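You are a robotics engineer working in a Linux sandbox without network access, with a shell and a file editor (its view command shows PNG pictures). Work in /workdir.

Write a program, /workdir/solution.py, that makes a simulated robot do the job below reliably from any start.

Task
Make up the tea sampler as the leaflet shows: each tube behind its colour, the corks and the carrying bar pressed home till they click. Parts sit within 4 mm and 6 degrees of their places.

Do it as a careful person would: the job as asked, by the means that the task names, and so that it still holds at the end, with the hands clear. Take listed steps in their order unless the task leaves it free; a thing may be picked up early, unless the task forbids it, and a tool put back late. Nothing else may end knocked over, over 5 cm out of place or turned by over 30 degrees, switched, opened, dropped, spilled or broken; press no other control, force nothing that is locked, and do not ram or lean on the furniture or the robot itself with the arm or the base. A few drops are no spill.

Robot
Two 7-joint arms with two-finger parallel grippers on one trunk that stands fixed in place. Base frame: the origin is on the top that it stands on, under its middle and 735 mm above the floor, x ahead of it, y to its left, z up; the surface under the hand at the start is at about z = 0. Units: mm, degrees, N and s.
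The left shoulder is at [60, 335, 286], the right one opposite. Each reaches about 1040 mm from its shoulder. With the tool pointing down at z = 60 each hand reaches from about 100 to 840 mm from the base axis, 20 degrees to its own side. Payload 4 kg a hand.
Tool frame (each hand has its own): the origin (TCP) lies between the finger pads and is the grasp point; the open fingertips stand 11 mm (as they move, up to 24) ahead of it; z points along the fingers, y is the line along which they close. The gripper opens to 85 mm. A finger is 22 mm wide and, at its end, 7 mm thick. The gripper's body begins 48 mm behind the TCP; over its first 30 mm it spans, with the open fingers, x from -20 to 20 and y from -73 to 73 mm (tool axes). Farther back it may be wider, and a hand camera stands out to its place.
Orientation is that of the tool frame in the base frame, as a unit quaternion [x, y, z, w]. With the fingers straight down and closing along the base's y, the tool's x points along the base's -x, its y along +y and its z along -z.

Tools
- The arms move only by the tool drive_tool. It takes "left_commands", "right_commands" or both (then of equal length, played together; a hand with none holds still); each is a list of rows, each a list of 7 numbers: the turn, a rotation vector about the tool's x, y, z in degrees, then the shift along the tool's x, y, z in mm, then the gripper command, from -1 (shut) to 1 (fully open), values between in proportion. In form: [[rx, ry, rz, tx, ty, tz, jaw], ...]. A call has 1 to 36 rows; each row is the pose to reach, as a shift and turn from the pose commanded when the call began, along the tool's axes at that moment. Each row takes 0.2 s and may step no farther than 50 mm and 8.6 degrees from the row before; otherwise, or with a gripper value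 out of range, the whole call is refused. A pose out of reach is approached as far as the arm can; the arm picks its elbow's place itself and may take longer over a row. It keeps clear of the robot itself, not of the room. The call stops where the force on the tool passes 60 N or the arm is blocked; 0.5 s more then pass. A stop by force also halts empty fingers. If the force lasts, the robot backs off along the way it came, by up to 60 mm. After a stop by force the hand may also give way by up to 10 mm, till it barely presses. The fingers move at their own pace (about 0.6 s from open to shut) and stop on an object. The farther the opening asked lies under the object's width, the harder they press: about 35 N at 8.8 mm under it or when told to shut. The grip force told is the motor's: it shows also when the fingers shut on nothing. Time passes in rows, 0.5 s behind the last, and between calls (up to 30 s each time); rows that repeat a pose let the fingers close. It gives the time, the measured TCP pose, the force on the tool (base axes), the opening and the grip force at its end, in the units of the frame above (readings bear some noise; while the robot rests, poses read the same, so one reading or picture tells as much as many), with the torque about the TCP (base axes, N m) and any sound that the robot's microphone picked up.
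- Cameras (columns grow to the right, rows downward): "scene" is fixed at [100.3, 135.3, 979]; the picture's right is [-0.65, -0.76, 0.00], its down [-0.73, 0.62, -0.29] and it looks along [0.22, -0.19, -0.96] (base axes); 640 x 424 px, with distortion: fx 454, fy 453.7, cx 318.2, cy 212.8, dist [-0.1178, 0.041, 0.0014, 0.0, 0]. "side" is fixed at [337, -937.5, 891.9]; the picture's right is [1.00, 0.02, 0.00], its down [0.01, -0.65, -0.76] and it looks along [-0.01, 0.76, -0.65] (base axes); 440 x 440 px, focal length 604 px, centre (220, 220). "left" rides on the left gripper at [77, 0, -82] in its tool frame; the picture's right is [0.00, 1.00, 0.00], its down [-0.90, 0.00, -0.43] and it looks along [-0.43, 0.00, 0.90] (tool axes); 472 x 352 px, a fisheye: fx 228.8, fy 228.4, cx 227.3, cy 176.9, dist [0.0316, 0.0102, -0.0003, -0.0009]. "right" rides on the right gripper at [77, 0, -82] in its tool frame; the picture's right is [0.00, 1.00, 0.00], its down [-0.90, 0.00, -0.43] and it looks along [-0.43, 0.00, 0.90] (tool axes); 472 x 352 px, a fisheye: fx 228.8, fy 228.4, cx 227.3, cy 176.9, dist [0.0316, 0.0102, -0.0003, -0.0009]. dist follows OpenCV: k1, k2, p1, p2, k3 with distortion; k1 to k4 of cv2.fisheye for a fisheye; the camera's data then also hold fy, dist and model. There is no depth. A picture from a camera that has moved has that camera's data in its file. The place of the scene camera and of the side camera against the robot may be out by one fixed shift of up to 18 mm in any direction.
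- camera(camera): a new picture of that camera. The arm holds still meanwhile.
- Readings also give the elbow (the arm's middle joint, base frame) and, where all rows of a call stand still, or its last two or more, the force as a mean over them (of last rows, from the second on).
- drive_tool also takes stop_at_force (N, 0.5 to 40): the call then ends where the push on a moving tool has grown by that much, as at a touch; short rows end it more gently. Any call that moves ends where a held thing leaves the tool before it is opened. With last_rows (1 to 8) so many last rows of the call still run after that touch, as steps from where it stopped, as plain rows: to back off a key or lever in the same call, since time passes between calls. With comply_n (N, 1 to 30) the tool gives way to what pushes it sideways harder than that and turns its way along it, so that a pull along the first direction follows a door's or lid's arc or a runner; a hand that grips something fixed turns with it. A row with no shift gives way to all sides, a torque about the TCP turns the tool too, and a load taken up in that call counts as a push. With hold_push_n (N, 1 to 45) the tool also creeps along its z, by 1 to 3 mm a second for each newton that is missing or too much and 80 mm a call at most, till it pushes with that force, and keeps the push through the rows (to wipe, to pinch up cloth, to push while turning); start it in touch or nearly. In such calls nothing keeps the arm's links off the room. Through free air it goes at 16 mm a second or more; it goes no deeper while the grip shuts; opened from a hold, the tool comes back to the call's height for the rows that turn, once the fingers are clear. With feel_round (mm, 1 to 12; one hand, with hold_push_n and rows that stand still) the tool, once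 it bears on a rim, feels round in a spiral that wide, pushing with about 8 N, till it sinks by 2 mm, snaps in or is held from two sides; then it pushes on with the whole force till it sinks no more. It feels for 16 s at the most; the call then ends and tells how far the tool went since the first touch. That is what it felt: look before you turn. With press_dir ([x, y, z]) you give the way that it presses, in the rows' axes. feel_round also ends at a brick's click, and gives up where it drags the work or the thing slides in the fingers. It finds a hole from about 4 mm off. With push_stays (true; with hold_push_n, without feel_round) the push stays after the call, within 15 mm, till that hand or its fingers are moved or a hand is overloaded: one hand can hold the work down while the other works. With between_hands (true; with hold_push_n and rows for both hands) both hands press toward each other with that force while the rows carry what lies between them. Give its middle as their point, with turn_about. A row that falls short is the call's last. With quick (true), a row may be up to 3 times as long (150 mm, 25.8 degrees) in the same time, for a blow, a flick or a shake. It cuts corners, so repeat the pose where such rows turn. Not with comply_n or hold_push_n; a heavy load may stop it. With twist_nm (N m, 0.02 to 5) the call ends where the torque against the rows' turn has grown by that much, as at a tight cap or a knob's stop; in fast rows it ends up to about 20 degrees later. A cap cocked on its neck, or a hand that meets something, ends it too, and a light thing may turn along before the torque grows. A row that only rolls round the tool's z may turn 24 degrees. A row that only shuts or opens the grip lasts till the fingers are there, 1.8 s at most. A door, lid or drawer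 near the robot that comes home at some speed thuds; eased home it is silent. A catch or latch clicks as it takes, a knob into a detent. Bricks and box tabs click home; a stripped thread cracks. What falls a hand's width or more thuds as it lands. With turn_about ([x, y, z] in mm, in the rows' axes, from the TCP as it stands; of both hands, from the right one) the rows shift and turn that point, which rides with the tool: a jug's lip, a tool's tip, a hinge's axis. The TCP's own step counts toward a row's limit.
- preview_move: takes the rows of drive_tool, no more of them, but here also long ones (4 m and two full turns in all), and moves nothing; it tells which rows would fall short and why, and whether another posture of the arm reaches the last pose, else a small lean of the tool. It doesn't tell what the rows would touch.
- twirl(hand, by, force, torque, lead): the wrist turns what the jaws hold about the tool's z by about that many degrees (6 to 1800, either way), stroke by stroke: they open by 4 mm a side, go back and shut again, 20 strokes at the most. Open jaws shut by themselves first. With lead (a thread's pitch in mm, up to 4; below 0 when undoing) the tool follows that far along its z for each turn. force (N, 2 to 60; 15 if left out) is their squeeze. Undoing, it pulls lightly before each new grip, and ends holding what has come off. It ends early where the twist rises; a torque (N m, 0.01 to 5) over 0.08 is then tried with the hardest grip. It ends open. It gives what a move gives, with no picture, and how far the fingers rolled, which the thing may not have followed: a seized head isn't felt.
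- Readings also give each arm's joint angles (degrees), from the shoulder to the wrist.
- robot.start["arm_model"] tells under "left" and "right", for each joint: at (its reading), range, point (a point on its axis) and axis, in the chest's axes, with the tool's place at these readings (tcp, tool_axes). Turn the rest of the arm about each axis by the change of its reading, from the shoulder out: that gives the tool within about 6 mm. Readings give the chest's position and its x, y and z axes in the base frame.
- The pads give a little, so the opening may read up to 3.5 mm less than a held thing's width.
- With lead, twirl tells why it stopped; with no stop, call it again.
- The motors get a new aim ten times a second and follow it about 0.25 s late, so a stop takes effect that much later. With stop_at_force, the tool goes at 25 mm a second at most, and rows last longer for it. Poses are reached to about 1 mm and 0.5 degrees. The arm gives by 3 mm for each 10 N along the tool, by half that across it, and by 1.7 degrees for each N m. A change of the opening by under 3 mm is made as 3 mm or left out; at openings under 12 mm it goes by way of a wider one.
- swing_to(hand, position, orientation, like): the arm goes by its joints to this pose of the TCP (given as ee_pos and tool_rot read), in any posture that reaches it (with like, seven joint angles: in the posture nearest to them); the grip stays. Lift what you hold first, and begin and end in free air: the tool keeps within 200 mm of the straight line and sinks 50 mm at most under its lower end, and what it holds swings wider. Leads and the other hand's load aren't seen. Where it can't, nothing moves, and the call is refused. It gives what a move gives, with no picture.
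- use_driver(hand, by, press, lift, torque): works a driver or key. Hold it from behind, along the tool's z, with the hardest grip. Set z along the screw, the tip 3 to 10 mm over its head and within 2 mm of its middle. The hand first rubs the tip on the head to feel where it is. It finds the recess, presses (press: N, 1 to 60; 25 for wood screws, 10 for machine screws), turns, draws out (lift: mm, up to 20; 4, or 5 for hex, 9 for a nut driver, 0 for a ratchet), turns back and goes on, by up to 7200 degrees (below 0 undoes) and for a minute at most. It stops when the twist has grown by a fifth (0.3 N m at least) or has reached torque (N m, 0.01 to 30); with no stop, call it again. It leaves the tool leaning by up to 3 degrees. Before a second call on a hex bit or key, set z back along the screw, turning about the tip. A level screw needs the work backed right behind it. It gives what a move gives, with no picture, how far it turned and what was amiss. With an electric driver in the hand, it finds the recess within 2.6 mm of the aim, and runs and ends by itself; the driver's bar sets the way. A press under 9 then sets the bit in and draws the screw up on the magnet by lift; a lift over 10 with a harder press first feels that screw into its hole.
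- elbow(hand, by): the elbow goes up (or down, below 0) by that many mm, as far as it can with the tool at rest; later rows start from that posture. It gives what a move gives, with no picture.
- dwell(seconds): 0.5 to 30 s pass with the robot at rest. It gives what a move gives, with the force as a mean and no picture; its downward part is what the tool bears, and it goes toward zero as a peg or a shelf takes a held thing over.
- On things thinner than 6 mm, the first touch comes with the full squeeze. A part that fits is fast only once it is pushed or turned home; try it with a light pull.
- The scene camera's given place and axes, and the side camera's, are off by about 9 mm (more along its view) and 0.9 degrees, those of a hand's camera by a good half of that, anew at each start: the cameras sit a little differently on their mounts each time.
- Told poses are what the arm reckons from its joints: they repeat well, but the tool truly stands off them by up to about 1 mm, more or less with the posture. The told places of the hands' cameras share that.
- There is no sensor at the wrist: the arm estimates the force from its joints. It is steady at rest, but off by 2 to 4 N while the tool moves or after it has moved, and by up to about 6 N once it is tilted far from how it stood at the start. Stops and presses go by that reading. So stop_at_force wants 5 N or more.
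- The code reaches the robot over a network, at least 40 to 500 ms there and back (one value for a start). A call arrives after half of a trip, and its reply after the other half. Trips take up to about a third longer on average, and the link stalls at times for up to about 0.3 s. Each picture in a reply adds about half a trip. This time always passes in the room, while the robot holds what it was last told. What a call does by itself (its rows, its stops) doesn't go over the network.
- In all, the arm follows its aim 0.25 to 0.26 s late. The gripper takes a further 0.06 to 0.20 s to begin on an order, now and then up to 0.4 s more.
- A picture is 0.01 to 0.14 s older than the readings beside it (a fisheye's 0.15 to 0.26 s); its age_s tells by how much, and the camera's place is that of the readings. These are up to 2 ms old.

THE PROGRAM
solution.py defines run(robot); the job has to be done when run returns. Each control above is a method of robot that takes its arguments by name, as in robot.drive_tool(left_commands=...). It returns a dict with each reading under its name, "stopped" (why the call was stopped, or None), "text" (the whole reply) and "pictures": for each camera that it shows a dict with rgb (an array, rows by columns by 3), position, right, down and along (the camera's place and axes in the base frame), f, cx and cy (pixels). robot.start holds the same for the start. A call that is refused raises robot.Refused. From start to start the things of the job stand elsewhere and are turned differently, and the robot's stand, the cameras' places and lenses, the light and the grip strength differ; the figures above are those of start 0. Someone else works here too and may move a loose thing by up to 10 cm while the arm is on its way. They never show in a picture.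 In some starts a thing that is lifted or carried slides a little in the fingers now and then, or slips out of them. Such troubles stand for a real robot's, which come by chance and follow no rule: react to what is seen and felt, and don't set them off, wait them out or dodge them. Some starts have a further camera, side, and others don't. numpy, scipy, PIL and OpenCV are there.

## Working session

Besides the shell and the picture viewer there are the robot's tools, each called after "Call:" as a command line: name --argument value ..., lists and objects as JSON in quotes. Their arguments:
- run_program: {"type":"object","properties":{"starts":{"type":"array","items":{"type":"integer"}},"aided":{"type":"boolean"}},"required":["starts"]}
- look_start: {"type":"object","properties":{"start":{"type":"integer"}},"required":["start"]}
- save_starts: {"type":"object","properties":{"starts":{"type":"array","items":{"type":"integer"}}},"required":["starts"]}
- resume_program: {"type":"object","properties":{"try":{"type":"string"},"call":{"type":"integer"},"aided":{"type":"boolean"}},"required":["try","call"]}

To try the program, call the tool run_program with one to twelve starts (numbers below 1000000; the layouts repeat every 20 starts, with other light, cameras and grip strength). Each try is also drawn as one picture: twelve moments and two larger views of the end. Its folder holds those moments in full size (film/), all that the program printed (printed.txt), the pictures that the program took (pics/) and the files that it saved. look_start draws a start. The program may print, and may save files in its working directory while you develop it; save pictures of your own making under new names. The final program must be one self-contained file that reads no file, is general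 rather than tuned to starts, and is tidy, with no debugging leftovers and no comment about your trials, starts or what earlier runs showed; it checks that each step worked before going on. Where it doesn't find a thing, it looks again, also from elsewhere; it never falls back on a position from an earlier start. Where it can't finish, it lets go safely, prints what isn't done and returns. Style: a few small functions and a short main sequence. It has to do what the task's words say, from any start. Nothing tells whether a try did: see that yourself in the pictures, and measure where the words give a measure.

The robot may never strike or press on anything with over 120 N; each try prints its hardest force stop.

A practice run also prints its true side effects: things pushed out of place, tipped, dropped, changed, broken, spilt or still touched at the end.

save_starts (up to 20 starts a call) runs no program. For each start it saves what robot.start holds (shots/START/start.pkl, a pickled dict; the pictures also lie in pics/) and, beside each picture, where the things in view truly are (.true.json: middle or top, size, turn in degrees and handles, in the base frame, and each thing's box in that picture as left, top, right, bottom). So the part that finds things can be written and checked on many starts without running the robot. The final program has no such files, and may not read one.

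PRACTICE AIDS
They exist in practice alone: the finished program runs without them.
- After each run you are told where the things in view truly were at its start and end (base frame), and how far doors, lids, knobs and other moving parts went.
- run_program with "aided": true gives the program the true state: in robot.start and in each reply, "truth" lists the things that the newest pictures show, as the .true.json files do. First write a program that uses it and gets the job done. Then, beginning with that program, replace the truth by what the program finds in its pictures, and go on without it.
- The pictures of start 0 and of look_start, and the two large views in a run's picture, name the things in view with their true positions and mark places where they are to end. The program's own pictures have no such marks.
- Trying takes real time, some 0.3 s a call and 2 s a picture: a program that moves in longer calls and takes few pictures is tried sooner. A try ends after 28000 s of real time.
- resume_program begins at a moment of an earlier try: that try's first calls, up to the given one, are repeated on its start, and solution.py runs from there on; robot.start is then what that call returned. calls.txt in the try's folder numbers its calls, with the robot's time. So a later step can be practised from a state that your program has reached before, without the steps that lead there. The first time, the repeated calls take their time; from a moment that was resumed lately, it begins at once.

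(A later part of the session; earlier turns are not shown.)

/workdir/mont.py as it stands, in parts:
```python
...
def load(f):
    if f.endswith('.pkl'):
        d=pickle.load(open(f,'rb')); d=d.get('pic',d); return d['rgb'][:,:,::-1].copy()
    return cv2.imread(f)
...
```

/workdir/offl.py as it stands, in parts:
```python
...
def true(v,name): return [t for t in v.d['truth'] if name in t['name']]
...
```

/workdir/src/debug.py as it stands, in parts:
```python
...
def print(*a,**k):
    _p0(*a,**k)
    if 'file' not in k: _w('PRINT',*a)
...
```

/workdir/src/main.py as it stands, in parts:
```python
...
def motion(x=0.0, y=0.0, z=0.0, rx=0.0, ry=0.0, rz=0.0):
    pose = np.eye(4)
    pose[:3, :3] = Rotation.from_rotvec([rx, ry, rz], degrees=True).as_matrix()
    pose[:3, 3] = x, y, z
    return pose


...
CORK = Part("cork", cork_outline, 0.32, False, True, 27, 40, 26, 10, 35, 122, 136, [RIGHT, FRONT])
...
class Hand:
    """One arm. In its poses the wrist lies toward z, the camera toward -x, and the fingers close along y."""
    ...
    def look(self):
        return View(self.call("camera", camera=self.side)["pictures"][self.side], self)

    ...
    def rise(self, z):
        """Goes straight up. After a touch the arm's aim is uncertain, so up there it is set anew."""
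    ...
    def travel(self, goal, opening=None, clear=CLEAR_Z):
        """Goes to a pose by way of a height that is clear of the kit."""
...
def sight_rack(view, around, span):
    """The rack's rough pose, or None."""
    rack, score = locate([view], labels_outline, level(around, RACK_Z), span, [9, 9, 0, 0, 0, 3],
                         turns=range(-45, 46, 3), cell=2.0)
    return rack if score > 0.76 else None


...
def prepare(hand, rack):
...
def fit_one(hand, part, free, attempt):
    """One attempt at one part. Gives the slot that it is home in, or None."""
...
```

```bash
cd /workdir; cat build.sh; cat src/debug.py; cat x4.py; ls runs/051_start190/pics | tail -80 | tr '\n' ' '; grep -n "" runs/051_start190/calls.txt | sed -n '170,460p' | awk -F: '{print $2}' | awk '{printf "%s:%s:%s ", $1,$2,substr($4,1,2)}'
```

```text
#!/bin/bash
cd /workdir; if [ "$1" = final ]; then cp src/main.py solution.py; else cat src/main.py src/debug.py $2 > solution.py; fi; python3 -m py_compile solution.py


# ---- development logging (not part of the final program)
import pickle as _pk, inspect as _in, traceback as _tb
np.set_printoptions(precision=2,suppress=True,linewidth=200)
_log=open('log.txt','w'); _n=[0,0]; _truth=[None]
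def _w(*a): print(*a,file=_log,flush=True)
def _six(p): return np.r_[p[:3,3],Rotation.from_matrix(p[:3,:3]).as_rotvec(degrees=True)]
def _who():
    return [f.function for f in _in.stack(0)[2:] if f.function not in('call','push','look_at_rack','move','creep','rise','travel','look','<genexpr>','_call','_look','_f','_move','swing')][0]
_c0=Hand.call
def _call(self,control,**a):
    _n[1]+=1
    r=_c0(self,control,**a); s=self.side
    if control=='camera':
        _truth[0]=r.get('truth'); return r
    extra=[l[:260].replace('the force on the tool changed by as much as was asked; the commanded pose now lies on the row\'s line, as far along as the tool got','touch') for l in r['text'].split('\n') if not l.startswith(('left_','right_','chest','time_s')) and 'joints allow a turn' not in l]
    g={k:v for k,v in a.items() if k in('stop_at_force','hold_push_n','feel_round')}
    _w(f"#{_n[1]} {r['time_s']} {s[0]} {_who()} {control if control!='drive_tool' else ''}",g or '',r[s+'_ee_pos'],'F',r[s+'_contact_force'],'w',r[s+'_grip_width'],r[s+'_gripper_force'],'el',np.round(r[s+'_elbow']).astype(int),'j',' '.join(f'{a:.0f}' for a in r[s+'_joint angles']),extra or '')
    return r
Hand.call=_call
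_m0=Hand.move
def _move(self,goal=None,*a,**k):
    _m0(self,goal,*a,**k)
    if goal is not None and _who() in ('enter',): _w('       err',(self.pose-goal)[:3,3],change(goal,self.pose)[3:])
Hand.move=_move
_l0=Hand.look
def _look(self):
    v=_l0(self); _n[0]+=1; name=f'{_n[0]:03d}_{self.side[0]}_{_who()}'
    _pk.dump(dict(pic=v.lens,p=v.hand[:3,3],camera=self.camera,mount=self.mount.copy(),width=self.width,rack=self.rack,truth=_truth[0],tints=self.label_tints),open(name+'.pkl','wb'))
    _w(f'#{_n[1]} PIC',name); return v
Hand.look=_look
def _wrap(name,show):
    f0=globals()[name]
    def _f(*a,**k):
        r=f0(*a,**k); _w('   ',name,show(r,*a,**k)); return r
    globals()[name]=_f
def _near(p):
    c=[t for t in (_truth[0] or []) if 'board' not in t['name'] and 'leaflet' not in t['name']]
    if not c: return ''
    t=min(c,key=lambda t:np.linalg.norm(np.array([*t['centre'][:2],t['foot_top_z'][1]])-p[:3,3]))
    return f"TRUE {t['name']} d {p[:3,3]-np.array([*t['centre'][:2],t['foot_top_z'][1]])} yaw {t['yaw']} tilt {t['tilt']}"
_wrap('locate',lambda r,v,o,around,*a,**k:f"{o.__name__} {_six(r[0])} score {r[1]:.2f} d {_six(between(around,r[0]))} {_near(r[0]) if o is not labels_outline else ''}")
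_wrap('search',lambda r,v,o,*a,**k:' '.join(f"({p[0,3]:.0f},{p[1,3]:.0f}):{s:.2f}" for p,s in r) if len(r)>1 else '')
_s1=search
def search(v,o,around,span,turns=(0,),count=1,cell=1.0):
    return (_s1 if count>1 else _s1.__closure__[0].cell_contents)(v,o,around,span,turns,count,cell=cell)
_wrap('calibrate',lambda r,h:f"{r} rack {_six(h.rack)} mount {h.mount}")
_wrap('pick',lambda r,h,part,p,g:f"{part.name} held {_six(r)}")
_wrap('see_held',lambda r,v,part,held:f"{part.name} slid {_six(between(held,r))}")
def _gaps(view,tube,label_tints):
    eye = between(tube, view.pose)[:2, 3]
    band = np.vstack([ring(0, z, 12.7, 40)[:, :3] for z in (-29, -33, -37)])
    band = band[band[:, :2] @ eye > 0.7 * 12.7 * np.linalg.norm(eye)]
    return np.percentile(np.linalg.norm(tints(view, carry(tube, band))[:, None] - label_tints, axis=2), 35, axis=0)
_wrap('slot_by_colour',lambda r,*a:f"{r} {_gaps(*a)}")
_wrap('enter',lambda r,h,part,held,place:f"{part.name} {r} off {between(level(place,part.entry_z+part.depth),h.pose@held)[:3,3]} clicked {h.clicked}")
_wrap('cork_posture',lambda r,*a:f'lean {r[0]} {_six(r[1])[[0,1,5]]} score {r[2]:.2f} {_near(r[1])}')
_wrap('choose_grip',lambda r,h,part,p,*a,**k:'none' if r is None else f'turn {heading(r):.0f} tilt {np.degrees(np.arcsin(-r[2,0])):.0f} reach {h.reach(grasp_of(part,p,r)):.0f}')
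_wrap('press',lambda r,h:f'{r}')
_wrap('look_at_rack',lambda r,h,*a:f"rack {_six(h.rack)[[0,1,5]]} share {refine([r],labels_outline,h.rack,[3,3,0,0,0,.3])[1]:.2f}")
_wrap('is_in_place',lambda r,h,part,slot:f"{part.name} {slot} {r}")
_p0=print
def print(*a,**k):
    _p0(*a,**k)
    if 'file' not in k: _w('PRINT',*a)
_r0=run
def run(robot):
    _pk.dump(dict(robot.start),open('start.pkl','wb'))
    _r0(robot)


import random as _rd
def _st(robot,name):
    T=[t for t in robot.camera(camera='right')['truth']+robot.camera(camera='scene')['truth'] if t['name']==name and (t['centre'][2]<100 or t['tilt']>20)]
    return (T[0]['centre'],T[0]['tilt']) if T else None
def run(robot):
    _rd.seed(SEED)
    hand = Hand(robot, "right", -90)
    hand.travel(motion(330,-30,300,rz=-45),85)
    prepare(hand,sight_rack(hand.look(),motion(400),(250,350)))
    for k in range(DROPS):
        for attempt in range(12):
            try:
                held,slot=fetch(hand,CORK,[0],attempt); t=_st(robot,'cork')
                if t and t[1]>20: raise Setback('WRONG WAY UP')
                _w('RES got',attempt,t); break
            except Setback as e: put_back(hand,CORK); _w('RES  ',attempt,str(e)[:28],_st(robot,'cork'))
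        else: hand.rise(240); return
        hand.rise(203)
        at=level(hand.rack,_rd.uniform(150,203),_rd.uniform(-110,-30),_rd.uniform(-280,-170),_rd.uniform(-100,-50))@motion(ry=_rd.uniform(10,50))
        with suppress(Setback): hand.move(at)
        hand.let_go(); hand.adrift=True; hand.move(level(hand.aim,250)); _w('RES dropped',_st(robot,'cork'))
SEED,DROPS=4,14
439_right.json 439_right.png 441_right.json 441_right.png 443_right.json 443_right.png 446_right.json 446_right.png 450_right.json 450_right.png 460_right.json 460_right.png 462_right.json 462_right.png 464_right.json 464_right.png 466_right.json 466_right.png 469_right.json 469_right.png 474_right.json 474_right.png 477_right.json 477_right.png 479_right.json 479_right.png 481_right.json 481_right.png 483_right.json 483_right.png 487_right.json 487_right.png 491_right.json 491_right.png 502_right.json 502_right.png 504_right.json 504_right.png 506_right.json 506_right.png 508_right.json 508_right.png 511_right.json 511_right.png 515_right.json 515_right.png 517_right.json 517_right.png 519_right.json 519_right.png 521_right.json 521_right.png 525_right.json 525_right.png 529_right.json 529_right.png 537_right.json 537_right.png 539_right.json 539_right.png 541_right.json 541_right.png 543_right.json 543_right.png 546_right.json 546_right.png 550_right.json 550_right.png 562_right.json 562_right.png 564_right.json 564_right.png 566_right.json 566_right.png 568_right.json 568_right.png 572_right.json 572_right.png 577_right.json 577_right.png 170:310.5:dr 171:312.0:dr 172:313.3:dr 173:315.1:dr 174:317.6:dr 175:321.0:dr 176:321.2:ca 177:322.5:dr 178:324.2:dr 179:328.7:dr 180:332.2:dr 181:333.8:dr 182:335.3:dr 183:337.6:sw 184:338.9:dr 185:339.1:ca 186:342.0:dr 187:343.9:sw 188:344.8:sw 189:346.8:dr 190:347.0:ca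 191:349.2:dr 192:349.4:ca 193:351.4:dr 194:356.9:dr 195:357.1:ca 196:359.1:dr 197:361.2:dr 198:362.7:dr 199:364.0:dr 200:365.7:dr 201:367.7:dr 202:368.8:dr 203:368.9:ca 204:370.2:dr 205:372.5:dr 206:376.9:dr 207:378.5:dr 208:380.4:dr 209:382.3:dr 210:384.3:dr 211:385.8:dr 212:387.1:sw 213:388.4:dr 214:388.6:ca 215:391.1:dr 216:391.2:ca 217:393.4:dr 218:393.8:ca 219:395.3:dr 220:400.9:dr 221:401.1:ca 222:403.1:dr 223:405.2:dr 224:406.5:dr 225:408.0:dr 226:409.7:dr 227:411.0:dr 228:412.1:dr 229:413.1:sw 230:414.6:dr 231:414.8:ca 232:416.0:dr 233:416.2:ca 234:418.8:dr 235:419.0:ca 236:421.2:dr 237:421.4:ca 238:423.9:dr 239:424.1:ca 240:426.3:dr 241:426.5:ca 242:429.7:dr 243:435.2:dr 244:435.4:ca 245:437.5:dr 246:439.6:dr 247:440.9:dr 248:442.2:dr 249:443.9:dr 250:447.0:dr 251:448.1:dr 252:448.3:ca 253:449.5:dr 254:452.1:dr 255:456.6:dr 256:458.0:dr 257:458.2:ca 258:460.2:dr 259:462.2:dr 260:464.7:dr 261:466.3:dr 262:468.4:sw 263:469.7:dr 264:469.9:ca 265:472.2:dr 266:472.4:ca 267:474.6:dr 268:474.8:ca 269:476.6:dr 270:482.1:dr 271:482.2:ca 272:484.3:dr 273:486.4:dr 274:487.9:dr 275:489.5:dr 276:491.3:dr 277:493.9:dr 278:495.0:dr 279:495.2:ca 280:496.4:dr 281:498.8:dr 282:503.2:dr 283:504.8:dr 284:506.6:dr 285:508.5:dr 286:510.6:dr 287:512.1:dr 288:514.7:sw 289:516.0:dr 290:516.2:ca 291:518.7:dr 292:518.9:ca 293:521.1:dr 294:521.3:ca 295:523.2:dr 296:528.7:dr 297:528.9:ca 298:531.0:dr 299:533.1:dr 300:534.4:dr 301:535.9:dr 302:537.6:dr 303:540.4:dr 304:541.6:dr 305:541.8:ca 306:543.0:dr 307:545.3:dr 308:549.8:dr 309:551.4:dr 310:553.2:dr 311:555.1:dr 312:557.1:dr 313:558.6:dr 314:561.0:sw 315:562.3:dr 316:562.5:ca 317:565.2:dr 318:565.4:ca 319:567.6:dr 320:567.8:ca 321:570.1:dr 322:570.3:ca 323:572.5:dr 324:572.7:ca 325:575.2:dr 326:575.4:ca 327:577.6:dr 328:577.8:ca 329:579.1:dr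 330:584.7:dr 331:590.2:dr 332:590.4:ca 333:592.3:dr 334:595.3:dr 335:596.2:dr 336:610.0:sw 337:614.4:dr 338:616.8:dr 339:617.0:ca 340:619.2:dr 341:619.5:ca 342:621.9:dr 343:622.1:ca 344:624.4:dr 345:624.6:ca 346:628.7:dr 347:634.4:dr 348:634.6:ca 349:636.6:dr 350:639.3:dr 351:644.8:dr 352:645.0:ca 353:646.9:dr 354:650.2:dr 355:650.4:ca 356:652.6:dr 357:652.8:ca 358:655.2:dr 359:655.5:ca 360:657.7:dr 361:657.9:ca 362:661.7:dr 363:667.1:dr 364:667.4:ca 365:669.3:dr 366:672.8:dr 367:678.3:dr 368:678.5:ca 369:680.5:dr 370:682.9:dr 371:683.1:ca 372:685.3:dr 373:685.5:ca 374:688.0:dr 375:688.2:ca 376:690.4:dr 377:690.6:ca 378:691.9:dr 379:697.4:dr 380:702.9:dr 381:703.1:ca 382:705.1:dr 383:708.0:dr 384:708.9:dr 385:722.7:sw 386:727.1:dr 387:729.5:dr 388:729.7:ca 389:731.9:dr 390:732.1:ca 391:734.5:dr 392:734.8:ca 393:737.0:dr 394:737.2:ca 395:741.3:dr 396:746.7:dr 397:747.0:ca 398:748.9:dr 399:751.6:dr 400:757.1:dr 401:757.4:ca 402:759.3:dr 403:763.9:dr 404:769.6:dr 405:771.2:dr 406:772.8:dr 407:774.7:dr 408:777.1:sw 409:781.7:dr 410:781.9:ca 411:784.1:dr 412:784.3:ca 413:786.8:dr 414:787.0:ca 415:789.2:dr 416:789.4:ca 417:793.5:dr 418:798.9:dr 419:799.1:ca 420:801.1:dr 421:805.0:dr 422:810.5:dr 423:810.8:ca 424:812.8:dr 425:816.3:dr 426:816.5:ca 427:818.6:dr 428:818.9:ca 429:821.3:dr 430:821.5:ca 431:823.7:dr 432:823.9:ca 433:825.2:dr 434:830.7:dr 435:836.2:dr 436:836.4:ca 437:838.3:dr 438:839.8:dr 439:845.3:dr 440:845.5:ca 441:847.5:dr 442:849.0:dr 443:850.3:dr 444:866.2:sw 445:869.6:dr 446:872.2:dr 447:873.3:dr 448:889.5:sw 449:892.6:dr 450:892.8:ca 451:895.0:dr 452:895.2:ca 453:897.8:dr 454:898.1:ca 455:900.2:dr 456:900.5:ca 457:904.2:dr 458:909.7:dr 459:909.9:ca 460:911.9:dr 
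```

```bash
cd /workdir; python3 -c "
import pickle,numpy as np
s=pickle.load(open('shots/10/start.pkl','rb'))
np.set_printoptions(precision=2,suppress=True)
for side in ('left','right'):
    a=s['arm_model'][side]
    for k,v in a.items(): print(side,k,np.array(v).tolist())
print(s['chest position'])
"; cat mont.py
```

```text
left at [31.39, 26.6, -9.94, 61.67, 4.46, 92.01, 139.9]
left range [[-175.0, 175.0], [-126.0, 126.0], [-175.0, 175.0], [2.0, 145.0], [-175.0, 175.0], [-117.0, 117.0], [-175.0, 175.0]]
left point [[60.0, 330.0, -128.3], [62.8, 334.6, 0.0], [146.5, 291.0, 188.1], [222.8, 237.0, 376.7], [378.0, 97.9, 384.8], [458.8, 29.5, 388.6], [458.8, 29.3, 221.1]]
left axis [[0.0, 0.0, -1.0], [0.5209, 0.8536, 0.0], [0.3822, -0.2333, 0.8941], [0.6449, 0.7603, -0.0773], [0.7639, -0.6443, 0.0361], [0.6447, 0.7644, 0.0004], [0.0009, -0.0003, -1.0]]
left slides [False, False, False, False, False, False, False]
left tcp [459.0, 29.3, 79.1]
left tool_axes [[-1.0, 0.0008, -0.0009], [0.0008, 1.0, -0.0003], [0.0009, -0.0003, -1.0]]
right at [106.06, -38.07, 70.68, 98.73, 35.78, 94.67, 143.35]
right range [[-175.0, 175.0], [-126.0, 126.0], [-175.0, 175.0], [2.0, 145.0], [-175.0, 175.0], [-117.0, 117.0], [-175.0, 175.0]]
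right point [[60.0, -330.0, -128.3], [65.2, -328.5, 0.0], [107.2, -451.4, 165.7], [139.7, -572.1, 335.0], [303.0, -444.0, 355.8], [387.5, -380.8, 364.5], [387.6, -380.7, 197.1]]
right axis [[0.0, 0.0, 1.0], [-0.961, -0.2767, 0.0], [-0.1706, 0.5926, -0.7872], [-0.5235, 0.6224, 0.5819], [-0.7992, -0.5954, -0.0822], [-0.5974, 0.802, -0.0009], [-0.0012, 0.0003, 1.0]]
right slides [False, False, False, False, False, False, False]
right tcp [387.8, -380.8, 55.0]
right tool_axes [[-1.0, -0.0005, -0.0012], [-0.0005, 1.0, -0.0003], [0.0012, -0.0003, -1.0]]
[0.0, -0.1, 285.7]
import sys,pickle,cv2,numpy as np
def load(f):
    if f.endswith('.pkl'):
        d=pickle.load(open(f,'rb')); d=d.get('pic',d); return d['rgb'][:,:,::-1].copy()
    return cv2.imread(f)
def mont(ims,cols,sc=2,flip=True):
    ims=[cv2.resize(i[::-1,::-1] if flip else i,None,fx=sc,fy=sc,interpolation=cv2.INTER_CUBIC) for i in ims]
    h=max(i.shape[0] for i in ims); w=max(i.shape[1] for i in ims)
    ims=[np.pad(i,((0,h-i.shape[0]),(0,w-i.shape[1]),(0,0))) for i in ims]
    while len(ims)%cols: ims.append(ims[0]*0)
    return np.vstack([np.hstack(ims[k:k+cols]) for k in range(0,len(ims),cols)])
if __name__=='__main__':
    out,cols,sc=sys.argv[1],int(sys.argv[2]),float(sys.argv[3])
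    cv2.imwrite(out,mont([load(f) for f in sys.argv[4:]],cols,sc))
```

```bash
cd /workdir; cat > x6.py <<'EOF'


def run(robot):
    hand = Hand(robot, "right", -90)
    hand.travel(motion(330,-60,300,rz=-45),85)
    prepare(hand,sight_rack(hand.look(),motion(400),(250,350)))
    for attempt in range(6):
        if fit_one(hand,CORK,[86.0],attempt) is not None: break
    hand.rise(300)
EOF
./build.sh dev x6.py; python3 mont.py /tmp/m.png 4 0.8 runs/051_start190/pics/{439,441,443,446,450,460,474,487}_right.png
```

```text
(no output)
```

Call:
resume_program --try "051_start190" --call 316 --aided true

```text
start 190: the program ran to its end; ended at 782 s after 86 calls; force stops 0; side effects: none; picture: runs/052_start190/film.png
truly, at the start (base frame, mm): hole plate middle [311.0, -104.0, 21.0], turned -90.0 degrees; green tea tube middle [291.0, 96.0, 57.0], turned -90.0 degrees; yellow tea tube middle [291.0, 216.0, 57.0], turned -90.0 degrees; red tea tube middle [391.0, 126.0, 57.0], turned -90.0 degrees; blue tea tube middle [291.0, 156.0, 57.0], turned -90.0 degrees; white tea tube middle [391.0, 186.0, 57.0], turned -90.0 degrees; cork middle [301.0, -304.0, 22.0], turned -90.0 degrees; cork middle [301.0, -364.0, 22.0], turned -90.0 degrees; cork middle [301.0, -424.0, 22.0], turned -90.0 degrees; cork middle [381.0, -334.0, 22.0], turned -90.0 degrees; cork middle [381.0, -394.0, 22.0], turned -90.0 degrees; carrying bar middle [241.0, -104.0, 26.0], turned -90.0 degrees; sampler leaflet middle [626.0, -223.0, 133.0], turned -91.0 degrees; sampler rack middle [413.0, -104.0, 79.0], turned -90.0 degrees; sampler work board middle [351.0, -104.0, 16.0], turned -90.0 degrees
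truly, at the end (base frame, mm): hole plate middle [422.0, -104.0, 71.0], turned -90.0 degrees; green tea tube middle [422.0, -18.0, 75.0], turned -81.0 degrees; yellow tea tube middle [421.0, -61.0, 75.0], turned -90.0 degrees; red tea tube middle [422.0, -104.0, 75.0], turned -90.0 degrees; blue tea tube middle [422.0, -148.0, 75.0], turned -89.0 degrees; white tea tube middle [422.0, -190.0, 75.0], turned -90.0 degrees; cork middle [422.0, -190.0, 123.0], turned -90.0 degrees; cork middle [422.0, -104.0, 123.0], turned -90.0 degrees; cork middle [421.0, -61.0, 123.0], turned -60.0 degrees; cork middle [139.0, -241.0, 13.0], turned -91.0 degrees; cork middle [422.0, -148.0, 123.0], turned -12.0 degrees; carrying bar middle [241.0, -104.0, 26.0], turned -90.0 degrees; sampler rack middle [414.0, -104.0, 79.0], turned -90.0 degrees; sampler work board middle [351.0, -104.0, 16.0], turned -90.0 degrees; sampler leaflet middle [626.0, -223.0, 133.0], turned -91.0 degrees
cork: none is in sight
cork: the right arm fell short
cork: the right arm fell short
cork: the right arm fell short
cork: the right arm fell short
cork: none is in sight
```

```bash
cd /workdir; grep -v "labels_outline" runs/052_start190/log.txt | cut -c1-330 | sed -n '14,110p'; ls runs/052_start190
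```

```text
#14 PIC 006_r_calibrate
#15 583.3 r calibrate   [311.2, -109.4, 200.2] F [2.9, 1.5, 0.0] w 85.3 0.1 el [ 139 -294  698] j 28 12 -16 115 4 53 44 
#16 PIC 007_r_calibrate
#17 585.3 r calibrate   [421.5, -110.4, 199.8] F [2.1, 0.7, -0.4] w 85.3 0.1 el [ 211 -276  675] j 22 23 -13 100 6 58 53 
#18 PIC 008_r_calibrate
    calibrate True rack [ 421.7  -104.83   33.      0.      0.     -0.23] mount [  2.17   2.36 -13.78   0.64   0.03   0.08]
#19 588.1 r find   [410.2, -370.0, 239.9] F [0.8, 0.5, -0.1] w 85.3 0.1 el [ 132 -408  693] j -43 15 -45 107 12 62 128 
#20 PIC 009_r_find
#21 590.5 r find   [410.2, -369.9, 240.2] F [2.1, -0.9, -1.1] w 85.3 0.1 el [ 133 -390  696] j -36 14 -35 107 9 62 87 
#22 PIC 010_r_find
    search (382,-222):0.33 (444,-212):0.31 (327,-218):0.30 (474,-477):0.27 (423,-234):0.26 (501,-204):0.24 (308,-242):0.24 (247,-226):0.23 (314,-476):0.22 (471,-215):0.21 (432,-477):0.21 (376,-476):0.20
PRINT cork: none is in sight
#23 593.0 r find   [380.7, -419.7, 259.2] F [0.4, 1.4, 0.2] w 85.3 0.0 el [  97 -387  701] j -51 10 -40 108 7 65 143 
#24 PIC 011_r_find
#25 595.4 r find   [380.4, -419.6, 259.8] F [1.6, -0.2, -0.4] w 85.3 0.0 el [  99 -378  702] j -45 9 -33 108 5 65 100 
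#26 PIC 012_r_find
    search (443,-234):0.34 (380,-234):0.28 (501,-409):0.27 (471,-482):0.27 (501,-251):0.26 (416,-228):0.24 (430,-481):0.24 (501,-382):0.24 (246,-229):0.23 (388,-274):0.22 (368,-481):0.22 (501,-351):0.21
#27 598.1 r find   [350.7, -154.1, 259.6] F [0.2, -1.3, -0.1] w 85.3 0.1 el [ 153 -362  695] j -14 14 -55 106 13 66 90 
#28 PIC 013_r_find
#29 600.5 r find   [351.6, -154.7, 260.1] F [0.0, -0.2, 0.7] w 85.3 0.0 el [ 140 -347  699] j -7 12 -45 106 9 66 49 
#30 PIC 014_r_find
    search (158,-223):0.55 (446,0):0.55 (381,-140):0.40 (442,-59):0.38 (382,-225):0.37 (382,-25):0.37 (446,-244):0.36 (244,-220):0.36 (452,-191):0.35 (381,-68):0.34 (384,-99):0.33 (381,-185):0.32
    choose_grip turn 75 tilt 20 reach 253
#31 602.0 r inspect   [351.6, -154.7, 260.0] F [0.0, -0.2, 0.7] w 85.3 0.0 el [ 140 -347  699] j -7 12 -45 106 9 66 49 
#32 607.5 r inspect   [151.1, -248.3, 199.9] F [1.1, -2.0, 0.2] w 39.7 0.1 el [ 255 -407  651] j -18 31 -101 133 26 76 154 
#33 613.0 r inspect  {'stop_at_force': 12} [151.1, -248.5, 85.0] F [-0.7, -0.5, 0.2] w 39.7 0.0 el [ 328 -297  609] j 9 41 -69 145 46 54 135 
#34 PIC 015_r_inspect
    locate cork_outline [ 156.56 -218.42   35.      0.      0.     -0.23] score 0.05 d [-1.69  4.36  0.    0.    0.   -0.  ] TRUE cork d [17.56 22.58  9.  ] yaw -91.0 tilt 180
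    cork_posture lean 180 [ 138.36 -243.06   -0.23] score 0.63 TRUE cork d [-0.64 -2.06  9.  ] yaw -91.0 tilt 180
    choose_grip turn 90 tilt 10 reach 256
#35 615.2 r inspect   [151.4, -248.9, 200.4] F [-0.4, 0.1, -1.0] w 39.7 0.0 el [ 246 -407  656] j -19 29 -100 133 25 76 155 
#36 616.8 r inspect   [244.1, -233.3, 199.8] F [0.2, -2.1, 0.6] w 39.7 0.0 el [ 358 -469  549] j -23 52 -112 129 44 90 159 
#37 622.3 r inspect  {'stop_at_force': 12} [243.9, -233.6, 84.9] F [1.0, 0.3, -0.5] w 39.7 0.2 el [ 415 -422  492] j -13 62 -92 140 63 78 147 
#38 PIC 016_r_inspect
    locate cork_outline [ 244.66 -223.36   35.      0.      0.     -0.23] score 0.40 d [ 0.43 -3.23  0.    0.    0.   -0.  ] TRUE cork d [105.66  17.64   9.  ] yaw -91.0 tilt 180
    cork_posture lean 94 [ 232.16 -217.88  179.77] score 0.53 TRUE cork d [93.16 23.12  9.  ] yaw -91.0 tilt 180
    choose_grip turn 75 tilt 25 reach 248
#39 624.6 r tip_over   [244.6, -233.6, 199.8] F [1.1, 0.0, -1.1] w 39.7 0.1 el [ 355 -470  552] j -23 52 -112 129 44 90 160 
#40 626.1 r tip_over   [137.8, -271.9, 200.3] F [1.8, 0.5, 0.7] w 39.7 0.1 el [ 307 -396  620] j -12 38 -105 135 26 82 142 ["right hand out of reach, approached as far as the arm can: row 4 (row 4: the arm would meet the robot's body; short by 9.0 mm and 2.0 degrees)"]
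PRINT cork: the right arm fell short
#41 627.2 r find   [137.9, -271.5, 239.7] F [2.3, -0.2, -1.0] w 39.7 0.2 el [ 298 -420  621] j -18 38 -113 130 22 90 144 
#42 643.1 r find swing_to  [137.9, -272.0, 239.6] F [0.3, 0.3, 1.1] w 39.7 0.0 el [  -9 -337  701] j -0 -9 -50 130 4 77 -154 
#43 646.4 r find   [138.1, -271.6, 240.0] F [1.3, 0.0, 0.4] w 39.7 0.1 el [ -79 -140  635] j -56 -33 -51 132 -15 83 -175 ["right hand out of reach, approached as far as the arm can: row 13 (row 13: the arm would meet the robot's body; short by 0.0 mm and 9.0 degrees)"]
#44 649.0 r find   [242.0, 18.5, 213.9] F [-1.0, 0.8, 0.6] w 84.7 0.1 el [  4   3 538] j -82 -52 -95 90 -46 101 -156 
PRINT cork: the right arm fell short
#45 650.1 r find   [242.2, 18.3, 240.2] F [-0.8, 0.3, -0.8] w 84.7 0.2 el [  5  -8 552] j -82 -50 -94 87 -44 103 -157 
#46 666.2 r find swing_to  [242.0, 18.6, 240.2] F [0.4, -0.6, -0.3] w 84.7 0.2 el [ 215 -212  659] j 39 28 -28 88 5 80 147 
#47 669.5 r find   [410.8, -370.0, 240.0] F [-0.4, 1.0, -0.2] w 84.7 0.1 el [ 137 -344  699] j -7 11 0 108 -0 62 142 
#48 PIC 017_r_find
#49 672.0 r find   [410.8, -369.5, 240.1] F [0.5, 0.0, 0.4] w 84.7 0.1 el [ 136 -334  700] j 1 10 9 108 -2 62 98 
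#50 PIC 018_r_find
    search (384,-233):0.35 (327,-218):0.32 (474,-476):0.29 (445,-233):0.29 (379,-200):0.26 (308,-244):0.24 (375,-476):0.22 (312,-476):0.21 (501,-245):0.21 (442,-207):0.21 (501,-204):0.21 (429,-477):0.20
#51 674.7 r find   [381.1, -103.8, 240.4] F [-0.5, -0.7, 0.9] w 84.7 0.2 el [ 167 -285  690] j 26 16 -12 101 4 64 96 
#52 PIC 019_r_find
#53 677.1 r find   [381.9, -104.1, 240.3] F [0.8, 1.6, -2.0] w 84.7 0.0 el [ 159 -275  691] j 32 16 -4 101 1 63 53 
#54 PIC 020_r_find
    search (159,-220):0.58 (436,-19):0.54 (434,-210):0.39 (379,-24):0.37 (380,-67):0.37 (381,-226):0.35 (445,26):0.35 (304,-176):0.33 (381,-110):0.32 (382,-141):0.32 (439,-90):0.32 (379,-197):0.30
    choose_grip turn 15 tilt 20 reach 250
#55 681.4 r inspect   [133.5, -226.8, 199.6] F [2.0, -0.3, 1.4] w 40.0 0.0 el [  54 -338  707] j 19 -1 -17 134 -8 66 163 
#56 687.1 r inspect  {'stop_at_force': 12} [133.8, -226.5, 85.4] F [2.6, -1.2, -1.5] w 40.0 0.1 el [ 255 -335  659] j 1 28 -47 145 18 34 131 
#57 PIC 021_r_inspect
    locate cork_outline [ 155.32 -216.91   35.      0.      0.     -0.23] score 0.05 d [-3.94  2.87  0.    0.    0.   -0.  ] TRUE cork d [16.32 24.09  9.  ] yaw -91.0 tilt 180
    cork_posture lean 180 [ 137.17 -240.06   -0.23] score 0.54 TRUE cork d [-1.83  0.94  9.  ] yaw -91.0 tilt 180
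    choose_grip turn -90 tilt -0 reach 298
#58 689.5 r inspect   [133.8, -226.1, 200.1] F [0.0, -0.9, -1.5] w 40.0 0.1 el [  54 -337  707] j -32 1 -68 133 -7 66 163 
#59 693.4 r inspect   [305.0, -175.8, 199.4] F [-0.7, 1.4, 0.4] w 40.0 0.0 el [ 128 -350  701] j -11 10 -48 121 10 52 47 
#60 698.9 r inspect  {'stop_at_force': 12} [303.7, -175.8, 84.9] F [0.5, 0.8, 0.5] w 40.0 0.0 el [ 239 -319  667] j 6 26 -34 132 30 30 27 
#61 PIC 022_r_inspect
    locate cork_outline [ 301.14 -177.96   35.      0.      0.     -0.23] score 0.36 d [-3.27 -1.61  0.    0.    0.   -0.  ] TRUE carrying bar d [ 60.14 -73.96   1.  ] yaw -90.0 tilt 0
    cork_posture lean 71 [ 315.35 -195.66   89.77] score 0.25 TRUE carrying bar d [ 74.35 -91.66   1.  ] yaw -90.0 tilt 0
    choose_grip turn 75 tilt 25 reach 250
#62 701.4 r tip_over   [303.5, -175.8, 200.3] F [-0.6, 2.4, -0.4] w 40.0 0.0 el [ 125 -350  701] j -11 10 -48 121 9 52 47 
#63 702.5 r tip_over   [303.7, -176.0, 199.8] F [-0.4, 2.3, -0.5] w 40.0 0.0 el [ 126 -350  701] j -11 10 -48 121 9 52 47 
#64 709.9 r tip_over   [139.7, -265.7, 199.9] F [0.7, 0.0, -1.1] w 40.0 0.0 el [ 461 -273  401] j 10 75 -128 134 27 105 83 ["right hand out of reach, approached as far as the arm can: row 22 (row 22: the arm would meet the robot's body; short by 4.0 mm and 4.0 degrees)"]
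PRINT cork: the right arm fell short
#65 711.1 r find   [140.1, -265.6, 239.8] F [0.2, 0.9, -0.2] w 40.0 0.0 el [ 453 -284  430] j 9 71 -131 129 22 108 85 
#66 724.7 r find swing_to  [140.2, -266.1, 239.4] F [0.7, 0.4, -0.5] w 40.0 0.0 el [  27 -343  705] j 9 -4 -42 129 5 78 -169 
#67 727.8 r find   [140.2, -265.5, 239.7] F [0.5, 1.0, 0.9] w 40.0 0.1 el [ -71 -120  626] j -60 -35 -53 131 -16 84 -175 ["right hand out of reach, approached as far as the arm can: row 11 (row 11: the arm would meet the robot's body; short by 0.0 mm and 4.0 degrees)"]
#68 730.4 r find   [343.8, -71.8, 183.9] F [0.2, -1.7, -1.2] w 85.3 0.0 el [109   7 533] j -100 -53 -98 93 -44 94 -142 
PRINT cork: the right arm fell short
#69 731.7 r find   [343.9, -72.6, 240.7] F [1.5, 0.1, -2.3] w 85.3 0.1 el [103 -13 559] j -100 -49 -96 88 -40 100 -145 
#70 747.8 r find swing_to  [344.0, -72.7, 240.6] F [1.0, -1.0, 0.8] w 85.3 0.0 el [ 253 -274  656] j 18 29 -34 88 10 82 157 
#71 750.9 r find   [440.3, -320.2, 280.1] F [0.5, 0.2, -0.7] w 85.3 0.1 el [ 146 -347  697] j -8 12 -11 98 3 70 131 
#72 PIC 023_r_find
#73 753.3 r find   [440.9, -320.3, 280.1] F [0.2, 1.7, -0.4] w 85.3 0.0 el [ 147 -340  697] j -3 12 -5 98 1 70 87 
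#74 PIC 024_r_find
    search (383,-227):0.42 (334,-214):0.32 (431,-210):0.31 (480,-474):0.26 (256,-223):0.26 (412,-229):0.24 (307,-232):0.23 (434,-474):0.23 (375,-475):0.22 (469,-225):0.22 (402,-202):0.22 (482,-265):0.20
#75 756.2 r find   [411.7, -54.7, 279.8] F [1.4, 1.1, 0.4] w 85.3 0.1 el [ 206 -277  677] j 22 22 -23 86 9 74 89 
#76 PIC 025_r_find
#77 758.5 r find   [412.1, -54.9, 280.2] F [1.1, 0.7, -0.7] w 85.3 0.1 el [ 192 -260  679] j 30 21 -11 86 4 73 48 
#78 PIC 026_r_find
    search (160,-217):0.59 (444,-22):0.41 (443,14):0.39 (386,-156):0.36 (403,53):0.36 (426,-167):0.36 (443,-57):0.35 (304,-176):0.34 (416,-97):0.34 (247,15):0.33 (394,17):0.32 (382,-222):0.31
    choose_grip turn 15 tilt 20 reach 252
#79 762.8 r inspect   [134.5, -223.4, 200.2] F [2.5, -0.4, 0.5] w 40.3 0.0 el [  56 -337  707] j 10 -0 -26 134 -8 66 163 
#80 768.3 r inspect  {'stop_at_force': 12} [134.3, -223.1, 84.7] F [1.3, 0.6, 0.6] w 40.3 0.1 el [ 221 -295  673] j 14 23 -29 145 3 32 149 
#81 PIC 027_r_inspect
    locate cork_outline [ 162.81 -221.59   35.      0.      0.     -0.23] score 0.03 d [ 2.56 -4.78  0.    0.    0.   -0.  ] TRUE cork d [23.81 19.41  9.  ] yaw -91.0 tilt 180
001_r_run.pkl
002_r_calibrate.pkl
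003_r_calibrate.pkl
004_r_calibrate.pkl
005_r_calibrate.pkl
006_r_calibrate.pkl
007_r_calibrate.pkl
008_r_calibrate.pkl
009_r_find.pkl
010_r_find.pkl
011_r_find.pkl
012_r_find.pkl
013_r_find.pkl
014_r_find.pkl
015_r_inspect.pkl
016_r_inspect.pkl
017_r_find.pkl
018_r_find.pkl
019_r_find.pkl
020_r_find.pkl
021_r_inspect.pkl
022_r_inspect.pkl
023_r_find.pkl
024_r_find.pkl
025_r_find.pkl
026_r_find.pkl
027_r_inspect.pkl
028_r_inspect.pkl
calls.txt
film
film.png
log.txt
pics
printed.txt
solution.py
```

View /tmp/m.png

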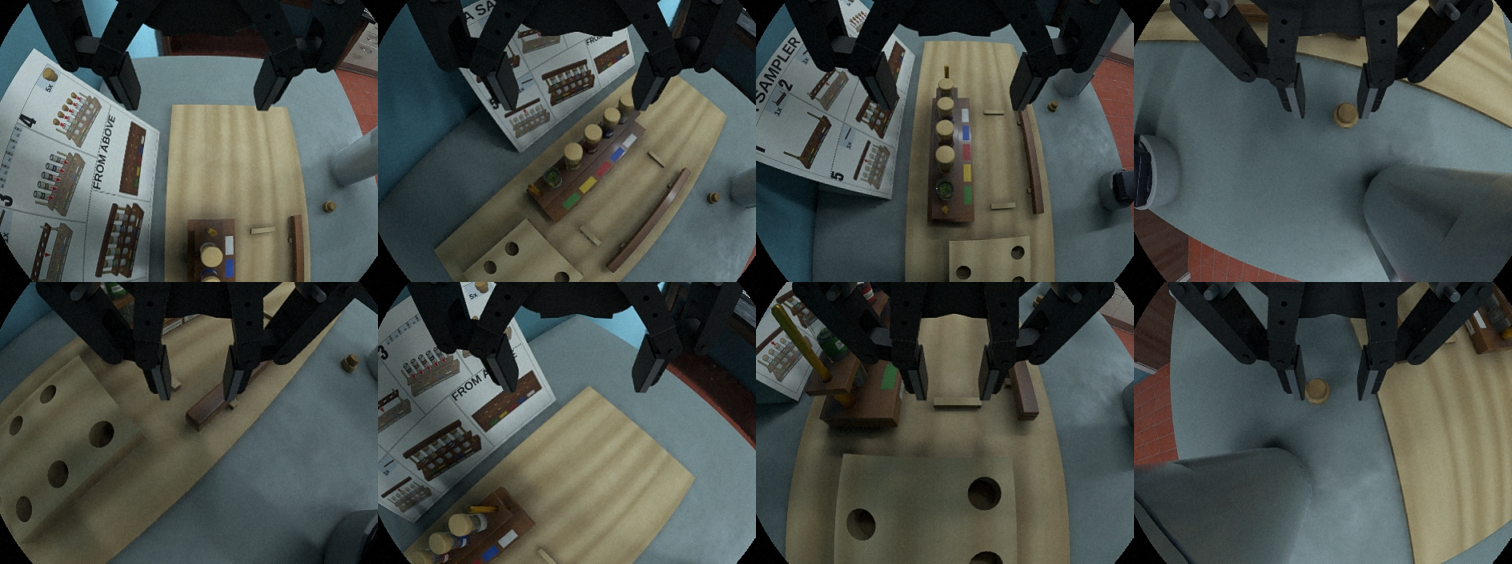

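```bash
cd /workdir; grep -H "RES dropped" runs/*/log.txt | grep -v "bar" | awk '{print $1,$3,$4,$5,$6}' | sed 's/runs\///; s/\/log.txt:RES//' | column -c 200 | head -120; echo; grep -l "slipped" runs/*/printed.txt | while read f; do echo "$f: $(grep slipped $f | tr '\n' ';') lines $(wc -l < $f)"; done | head -60
```

```text
runs/013_start9/printed.txt: Stopped (it slipped from the fingers). Not done: cork, carrying bar.; lines 4
runs/019_start17/printed.txt: hole plate: it slipped from the fingers; lines 7
runs/022_start36/printed.txt: hole plate: it slipped from the fingers; lines 7
runs/026_start117/printed.txt: carrying bar: it slipped from the fingers; lines 2
runs/026_start129/printed.txt: cork: it slipped from the fingers; lines 12
runs/027_start119/printed.txt: cork: it slipped from the fingers; lines 10
runs/028_start130/printed.txt: carrying bar: it slipped from the fingers;carrying bar: it slipped from the fingers; lines 5
runs/028_start134/printed.txt: carrying bar: it slipped from the fingers;carrying bar: it slipped from the fingers; lines 3
runs/028_start140/printed.txt: hole plate: it slipped from the fingers; lines 2
runs/044_start143/printed.txt: cork: it slipped from the fingers; lines 3
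runs/044_start145/printed.txt: hole plate: it slipped from the fingers; lines 2
runs/044_start146/printed.txt: cork: it slipped from the fingers; lines 2
runs/045_start163/printed.txt: carrying bar: it slipped from the fingers; lines 2
runs/051_start183/printed.txt: cork: it slipped from the fingers; lines 2
runs/051_start190/printed.txt: cork: it slipped from the fingers; lines 16bash: column: command not found
```

```bash
cd /workdir; python3 -c "
import json,glob
for s in (10,0,1,8,11):
    f=glob.glob(f'shots/{s}/**/*scene.true.json',recursive=True)[0]
    d=json.load(open(f))
    for t in (d if isinstance(d,list) else d['things']):
        if 'board' in t['name'] or 'rack' in t['name'] or 'leaflet' in t['name']: print(s,{k:v for k,v in t.items() if k!='box'})
"
```

```text
10 {'name': 'sampler rack', 'centre': [413.0, -104.0, 79.0], 'size': [270.0, 85.0, 140.0], 'yaw': -90.0, 'tilt': 0, 'foot_top_z': [9.0, 149.0]}
10 {'name': 'sampler leaflet', 'centre': [626.0, -223.0, 133.0], 'size': [420.0, 193.0, 265.0], 'yaw': -91.0, 'tilt': 0, 'foot_top_z': [0.0, 265.0]}
10 {'name': 'sampler work board', 'centre': [351.0, -104.0, 16.0], 'size': [800.0, 300.0, 31.0], 'yaw': -90.0, 'tilt': 0, 'foot_top_z': [0.0, 31.0]}
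0 {'name': 'sampler rack', 'centre': [413.0, -4.0, 79.0], 'size': [270.0, 85.0, 140.0], 'yaw': -90.0, 'tilt': 0, 'foot_top_z': [9.0, 149.0]}
0 {'name': 'sampler work board', 'centre': [351.0, -4.0, 16.0], 'size': [800.0, 300.0, 31.0], 'yaw': -90.0, 'tilt': 0, 'foot_top_z': [0.0, 31.0]}
0 {'name': 'sampler leaflet', 'centre': [614.0, -133.0, 133.0], 'size': [420.0, 193.0, 265.0], 'yaw': -90.0, 'tilt': 0, 'foot_top_z': [0.0, 265.0]}
1 {'name': 'sampler leaflet', 'centre': [627.0, -57.0, 133.0], 'size': [420.0, 193.0, 265.0], 'yaw': -90.0, 'tilt': 0, 'foot_top_z': [0.0, 265.0]}
1 {'name': 'sampler rack', 'centre': [414.0, 46.0, 79.0], 'size': [270.0, 85.0, 140.0], 'yaw': -90.0, 'tilt': 0, 'foot_top_z': [9.0, 149.0]}
1 {'name': 'sampler work board', 'centre': [351.0, 46.0, 16.0], 'size': [800.0, 300.0, 31.0], 'yaw': -90.0, 'tilt': 0, 'foot_top_z': [0.0, 31.0]}
8 {'name': 'sampler leaflet', 'centre': [567.0, -100.0, 133.0], 'size': [420.0, 193.0, 265.0], 'yaw': -91.0, 'tilt': 0, 'foot_top_z': [0.0, 265.0]}
8 {'name': 'sampler rack', 'centre': [363.0, 46.0, 79.0], 'size': [270.0, 85.0, 140.0], 'yaw': -90.0, 'tilt': 0, 'foot_top_z': [9.0, 149.0]}
8 {'name': 'sampler work board', 'centre': [301.0, 46.0, 16.0], 'size': [800.0, 300.0, 31.0], 'yaw': -90.0, 'tilt': 0, 'foot_top_z': [0.0, 31.0]}
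11 {'name': 'sampler leaflet', 'centre': [574.0, -116.0, 133.0], 'size': [420.0, 193.0, 265.0], 'yaw': -92.0, 'tilt': 0, 'foot_top_z': [0.0, 265.0]}
11 {'name': 'sampler rack', 'centre': [363.0, -4.0, 79.0], 'size': [270.0, 85.0, 140.0], 'yaw': -90.0, 'tilt': 0, 'foot_top_z': [9.0, 149.0]}
11 {'name': 'sampler work board', 'centre': [301.0, -4.0, 16.0], 'size': [800.0, 300.0, 31.0], 'yaw': -90.0, 'tilt': 0, 'foot_top_z': [0.0, 31.0]}
```

```bash
cd /workdir; python3 - <<'EOF'
import glob,re
for f in sorted(glob.glob('runs/*/log.txt')):
    L=[l.strip() for l in open(f) if l.startswith('RES dropped')]
    if L and 'cork' in open(f.replace('log.txt','solution.py')).read().split('def _st')[-1]:
        print(f.split('/')[1], ' '.join(re.sub(r'[\[\]\(\) ]|\.0','',l[12:]) for l in L))
EOF
for r in 013_start9 026_start129 027_start119 044_start143 044_start146; do echo == $r; grep -A40 "PRINT cork: it slipped\|PRINT Stopped" runs/$r/log.txt | head -0; grep -B3 "PRINT.*slipped" runs/$r/log.txt | cut -c1-150; grep -A400 "PRINT.*slipped" runs/$r/log.txt | grep "cork_posture" | grep -v "lean 0 " | head -2 | cut -c1-150; done
```

```text
034_start131 323,-197,22,0 311,-148,22,180
035_start131 320,-193,22,0 315,-153,22,180 270,-241,22,180 234,-166,22,71 296,-194,23,94 213,-241,22,180 225,-243,22,0 308,-213,22,71 330,-311,22,180
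036_start136 377,-424,23,94 382,-376,22,180 320,-368,22,180 382,-285,23,94 311,-315,22,0 383,-254,22,74
037_start136 380,-403,22,180 360,-347,22,71 320,-337,23,94 376,-286,23,94 309,-297,22,71 354,-200,22,71
041_start136 354,-345,23,94 297,-231,22,180 347,-294,23,94 360,-288,23,94 300,-264,23,94 413,-376,23,94 373,-324,22,0 373,-336,23,94 284,-327,23,94 344,-350,22,180 397,-314,22,180 379,-273,22,71 307,-259,23,94 373,-296,22,180
042_start128 326,-253,22,71 301,-111,23,94 297,-178,23,94 240,-111,23,94
== 013_start9
#285 381.1 r put_back   [371.1, -39.8, 197.1] F [1.3, -0.2, -0.5] w 26.9 32.0 el [ 244 -282  661] j 17 27 -38 99 19 60 29 
#286 381.9 r put_back swing_to  [370.9, -39.6, 203.2] F [0.7, 0.5, -0.1] w 26.9 31.7 el [ 241 -283  663] j 17 27 -38 98 18 61 29 
#287 383.6 r put_back   [251.3, -156.0, 203.0] F [0.7, -0.2, -0.4] w 0.0 26.1 el [  82 -337  706] j 1 4 -43 126 3 52 44 ['heard: thud', 'stopped in ro
PRINT Stopped (it slipped from the fingers). Not done: cork, carrying bar.
== 026_start129
    pick cork held [  0.71   0.   -10.28  -3.78  -3.99  90.04]
#272 444.5 r line_up   [259.8, -212.6, 203.3] F [0.4, -0.4, -1.2] w 26.8 29.5 el [  64 -338  707] j -16 1 -41 127 -4 55 127 ['head pan, tilt: [15.4, 6
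#273 445.8 r line_up   [286.0, -143.4, 202.7] F [-0.2, 0.6, 0.4] w 0.0 19.9 el [ 122 -330  702] j 6 9 -31 120 -0 53 99 ['head pan, tilt: [15.4, 68.8]'
PRINT cork: it slipped from the fingers
== 027_start119
    pick cork held [ 0.96  0.   -9.55 -3.91 -3.84 90.01]
#274 523.8 r line_up   [300.8, -315.3, 203.5] F [0.4, 0.8, -0.2] w 26.7 28.8 el [  67 -343  706] j -35 2 -33 126 -4 54 124 
#275 525.2 r line_up   [343.9, -205.8, 202.9] F [-0.6, -0.8, -2.1] w 0.0 19.9 el [ 130 -344  700] j -6 10 -28 118 -0 53 87 ['heard: thud', 'stopped in
PRINT cork: it slipped from the fingers
== 044_start143
    pick cork held [-0.1  -0.   -9.7   0.16 -0.2  89.82]
#309 524.0 r line_up   [445.8, -367.4, 203.3] F [1.1, -1.1, -0.1] w 26.9 36.9 el [ 184 -363  686] j -13 18 -9 106 3 56 18 
#310 525.8 r line_up   [433.0, -154.6, 203.0] F [1.1, -0.7, -0.1] w 0.0 30.2 el [ 217 -311  676] j 9 22 -22 101 10 59 20 ['heard: thud', 'stopped in r
PRINT cork: it slipped from the fingers
== 044_start146
#276 536.1 r pick  {'stop_at_force': 8} [300.8, -374.3, 44.8] F [0.0, -0.4, 2.8] w 39.6 0.1 el [ 238 -392  662] j -18 27 -9 143 20 11 80 
#277 537.6 r pick   [301.0, -374.4, 44.9] F [-0.1, -0.5, 2.9] w 26.8 31.1 el [ 238 -392  662] j -18 27 -9 143 20 11 80 
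#278 539.3 r pick   [301.1, -374.1, 75.2] F [1.0, -0.1, 1.5] w 0.0 25.0 el [ 193 -393  680] j -23 21 -16 141 16 20 83 ['stopped in row 4 (right hand):
PRINT cork: it slipped from the fingers
    cork_posture lean 180 [ 311.98 -370.76    0.12] score 0.49 
```

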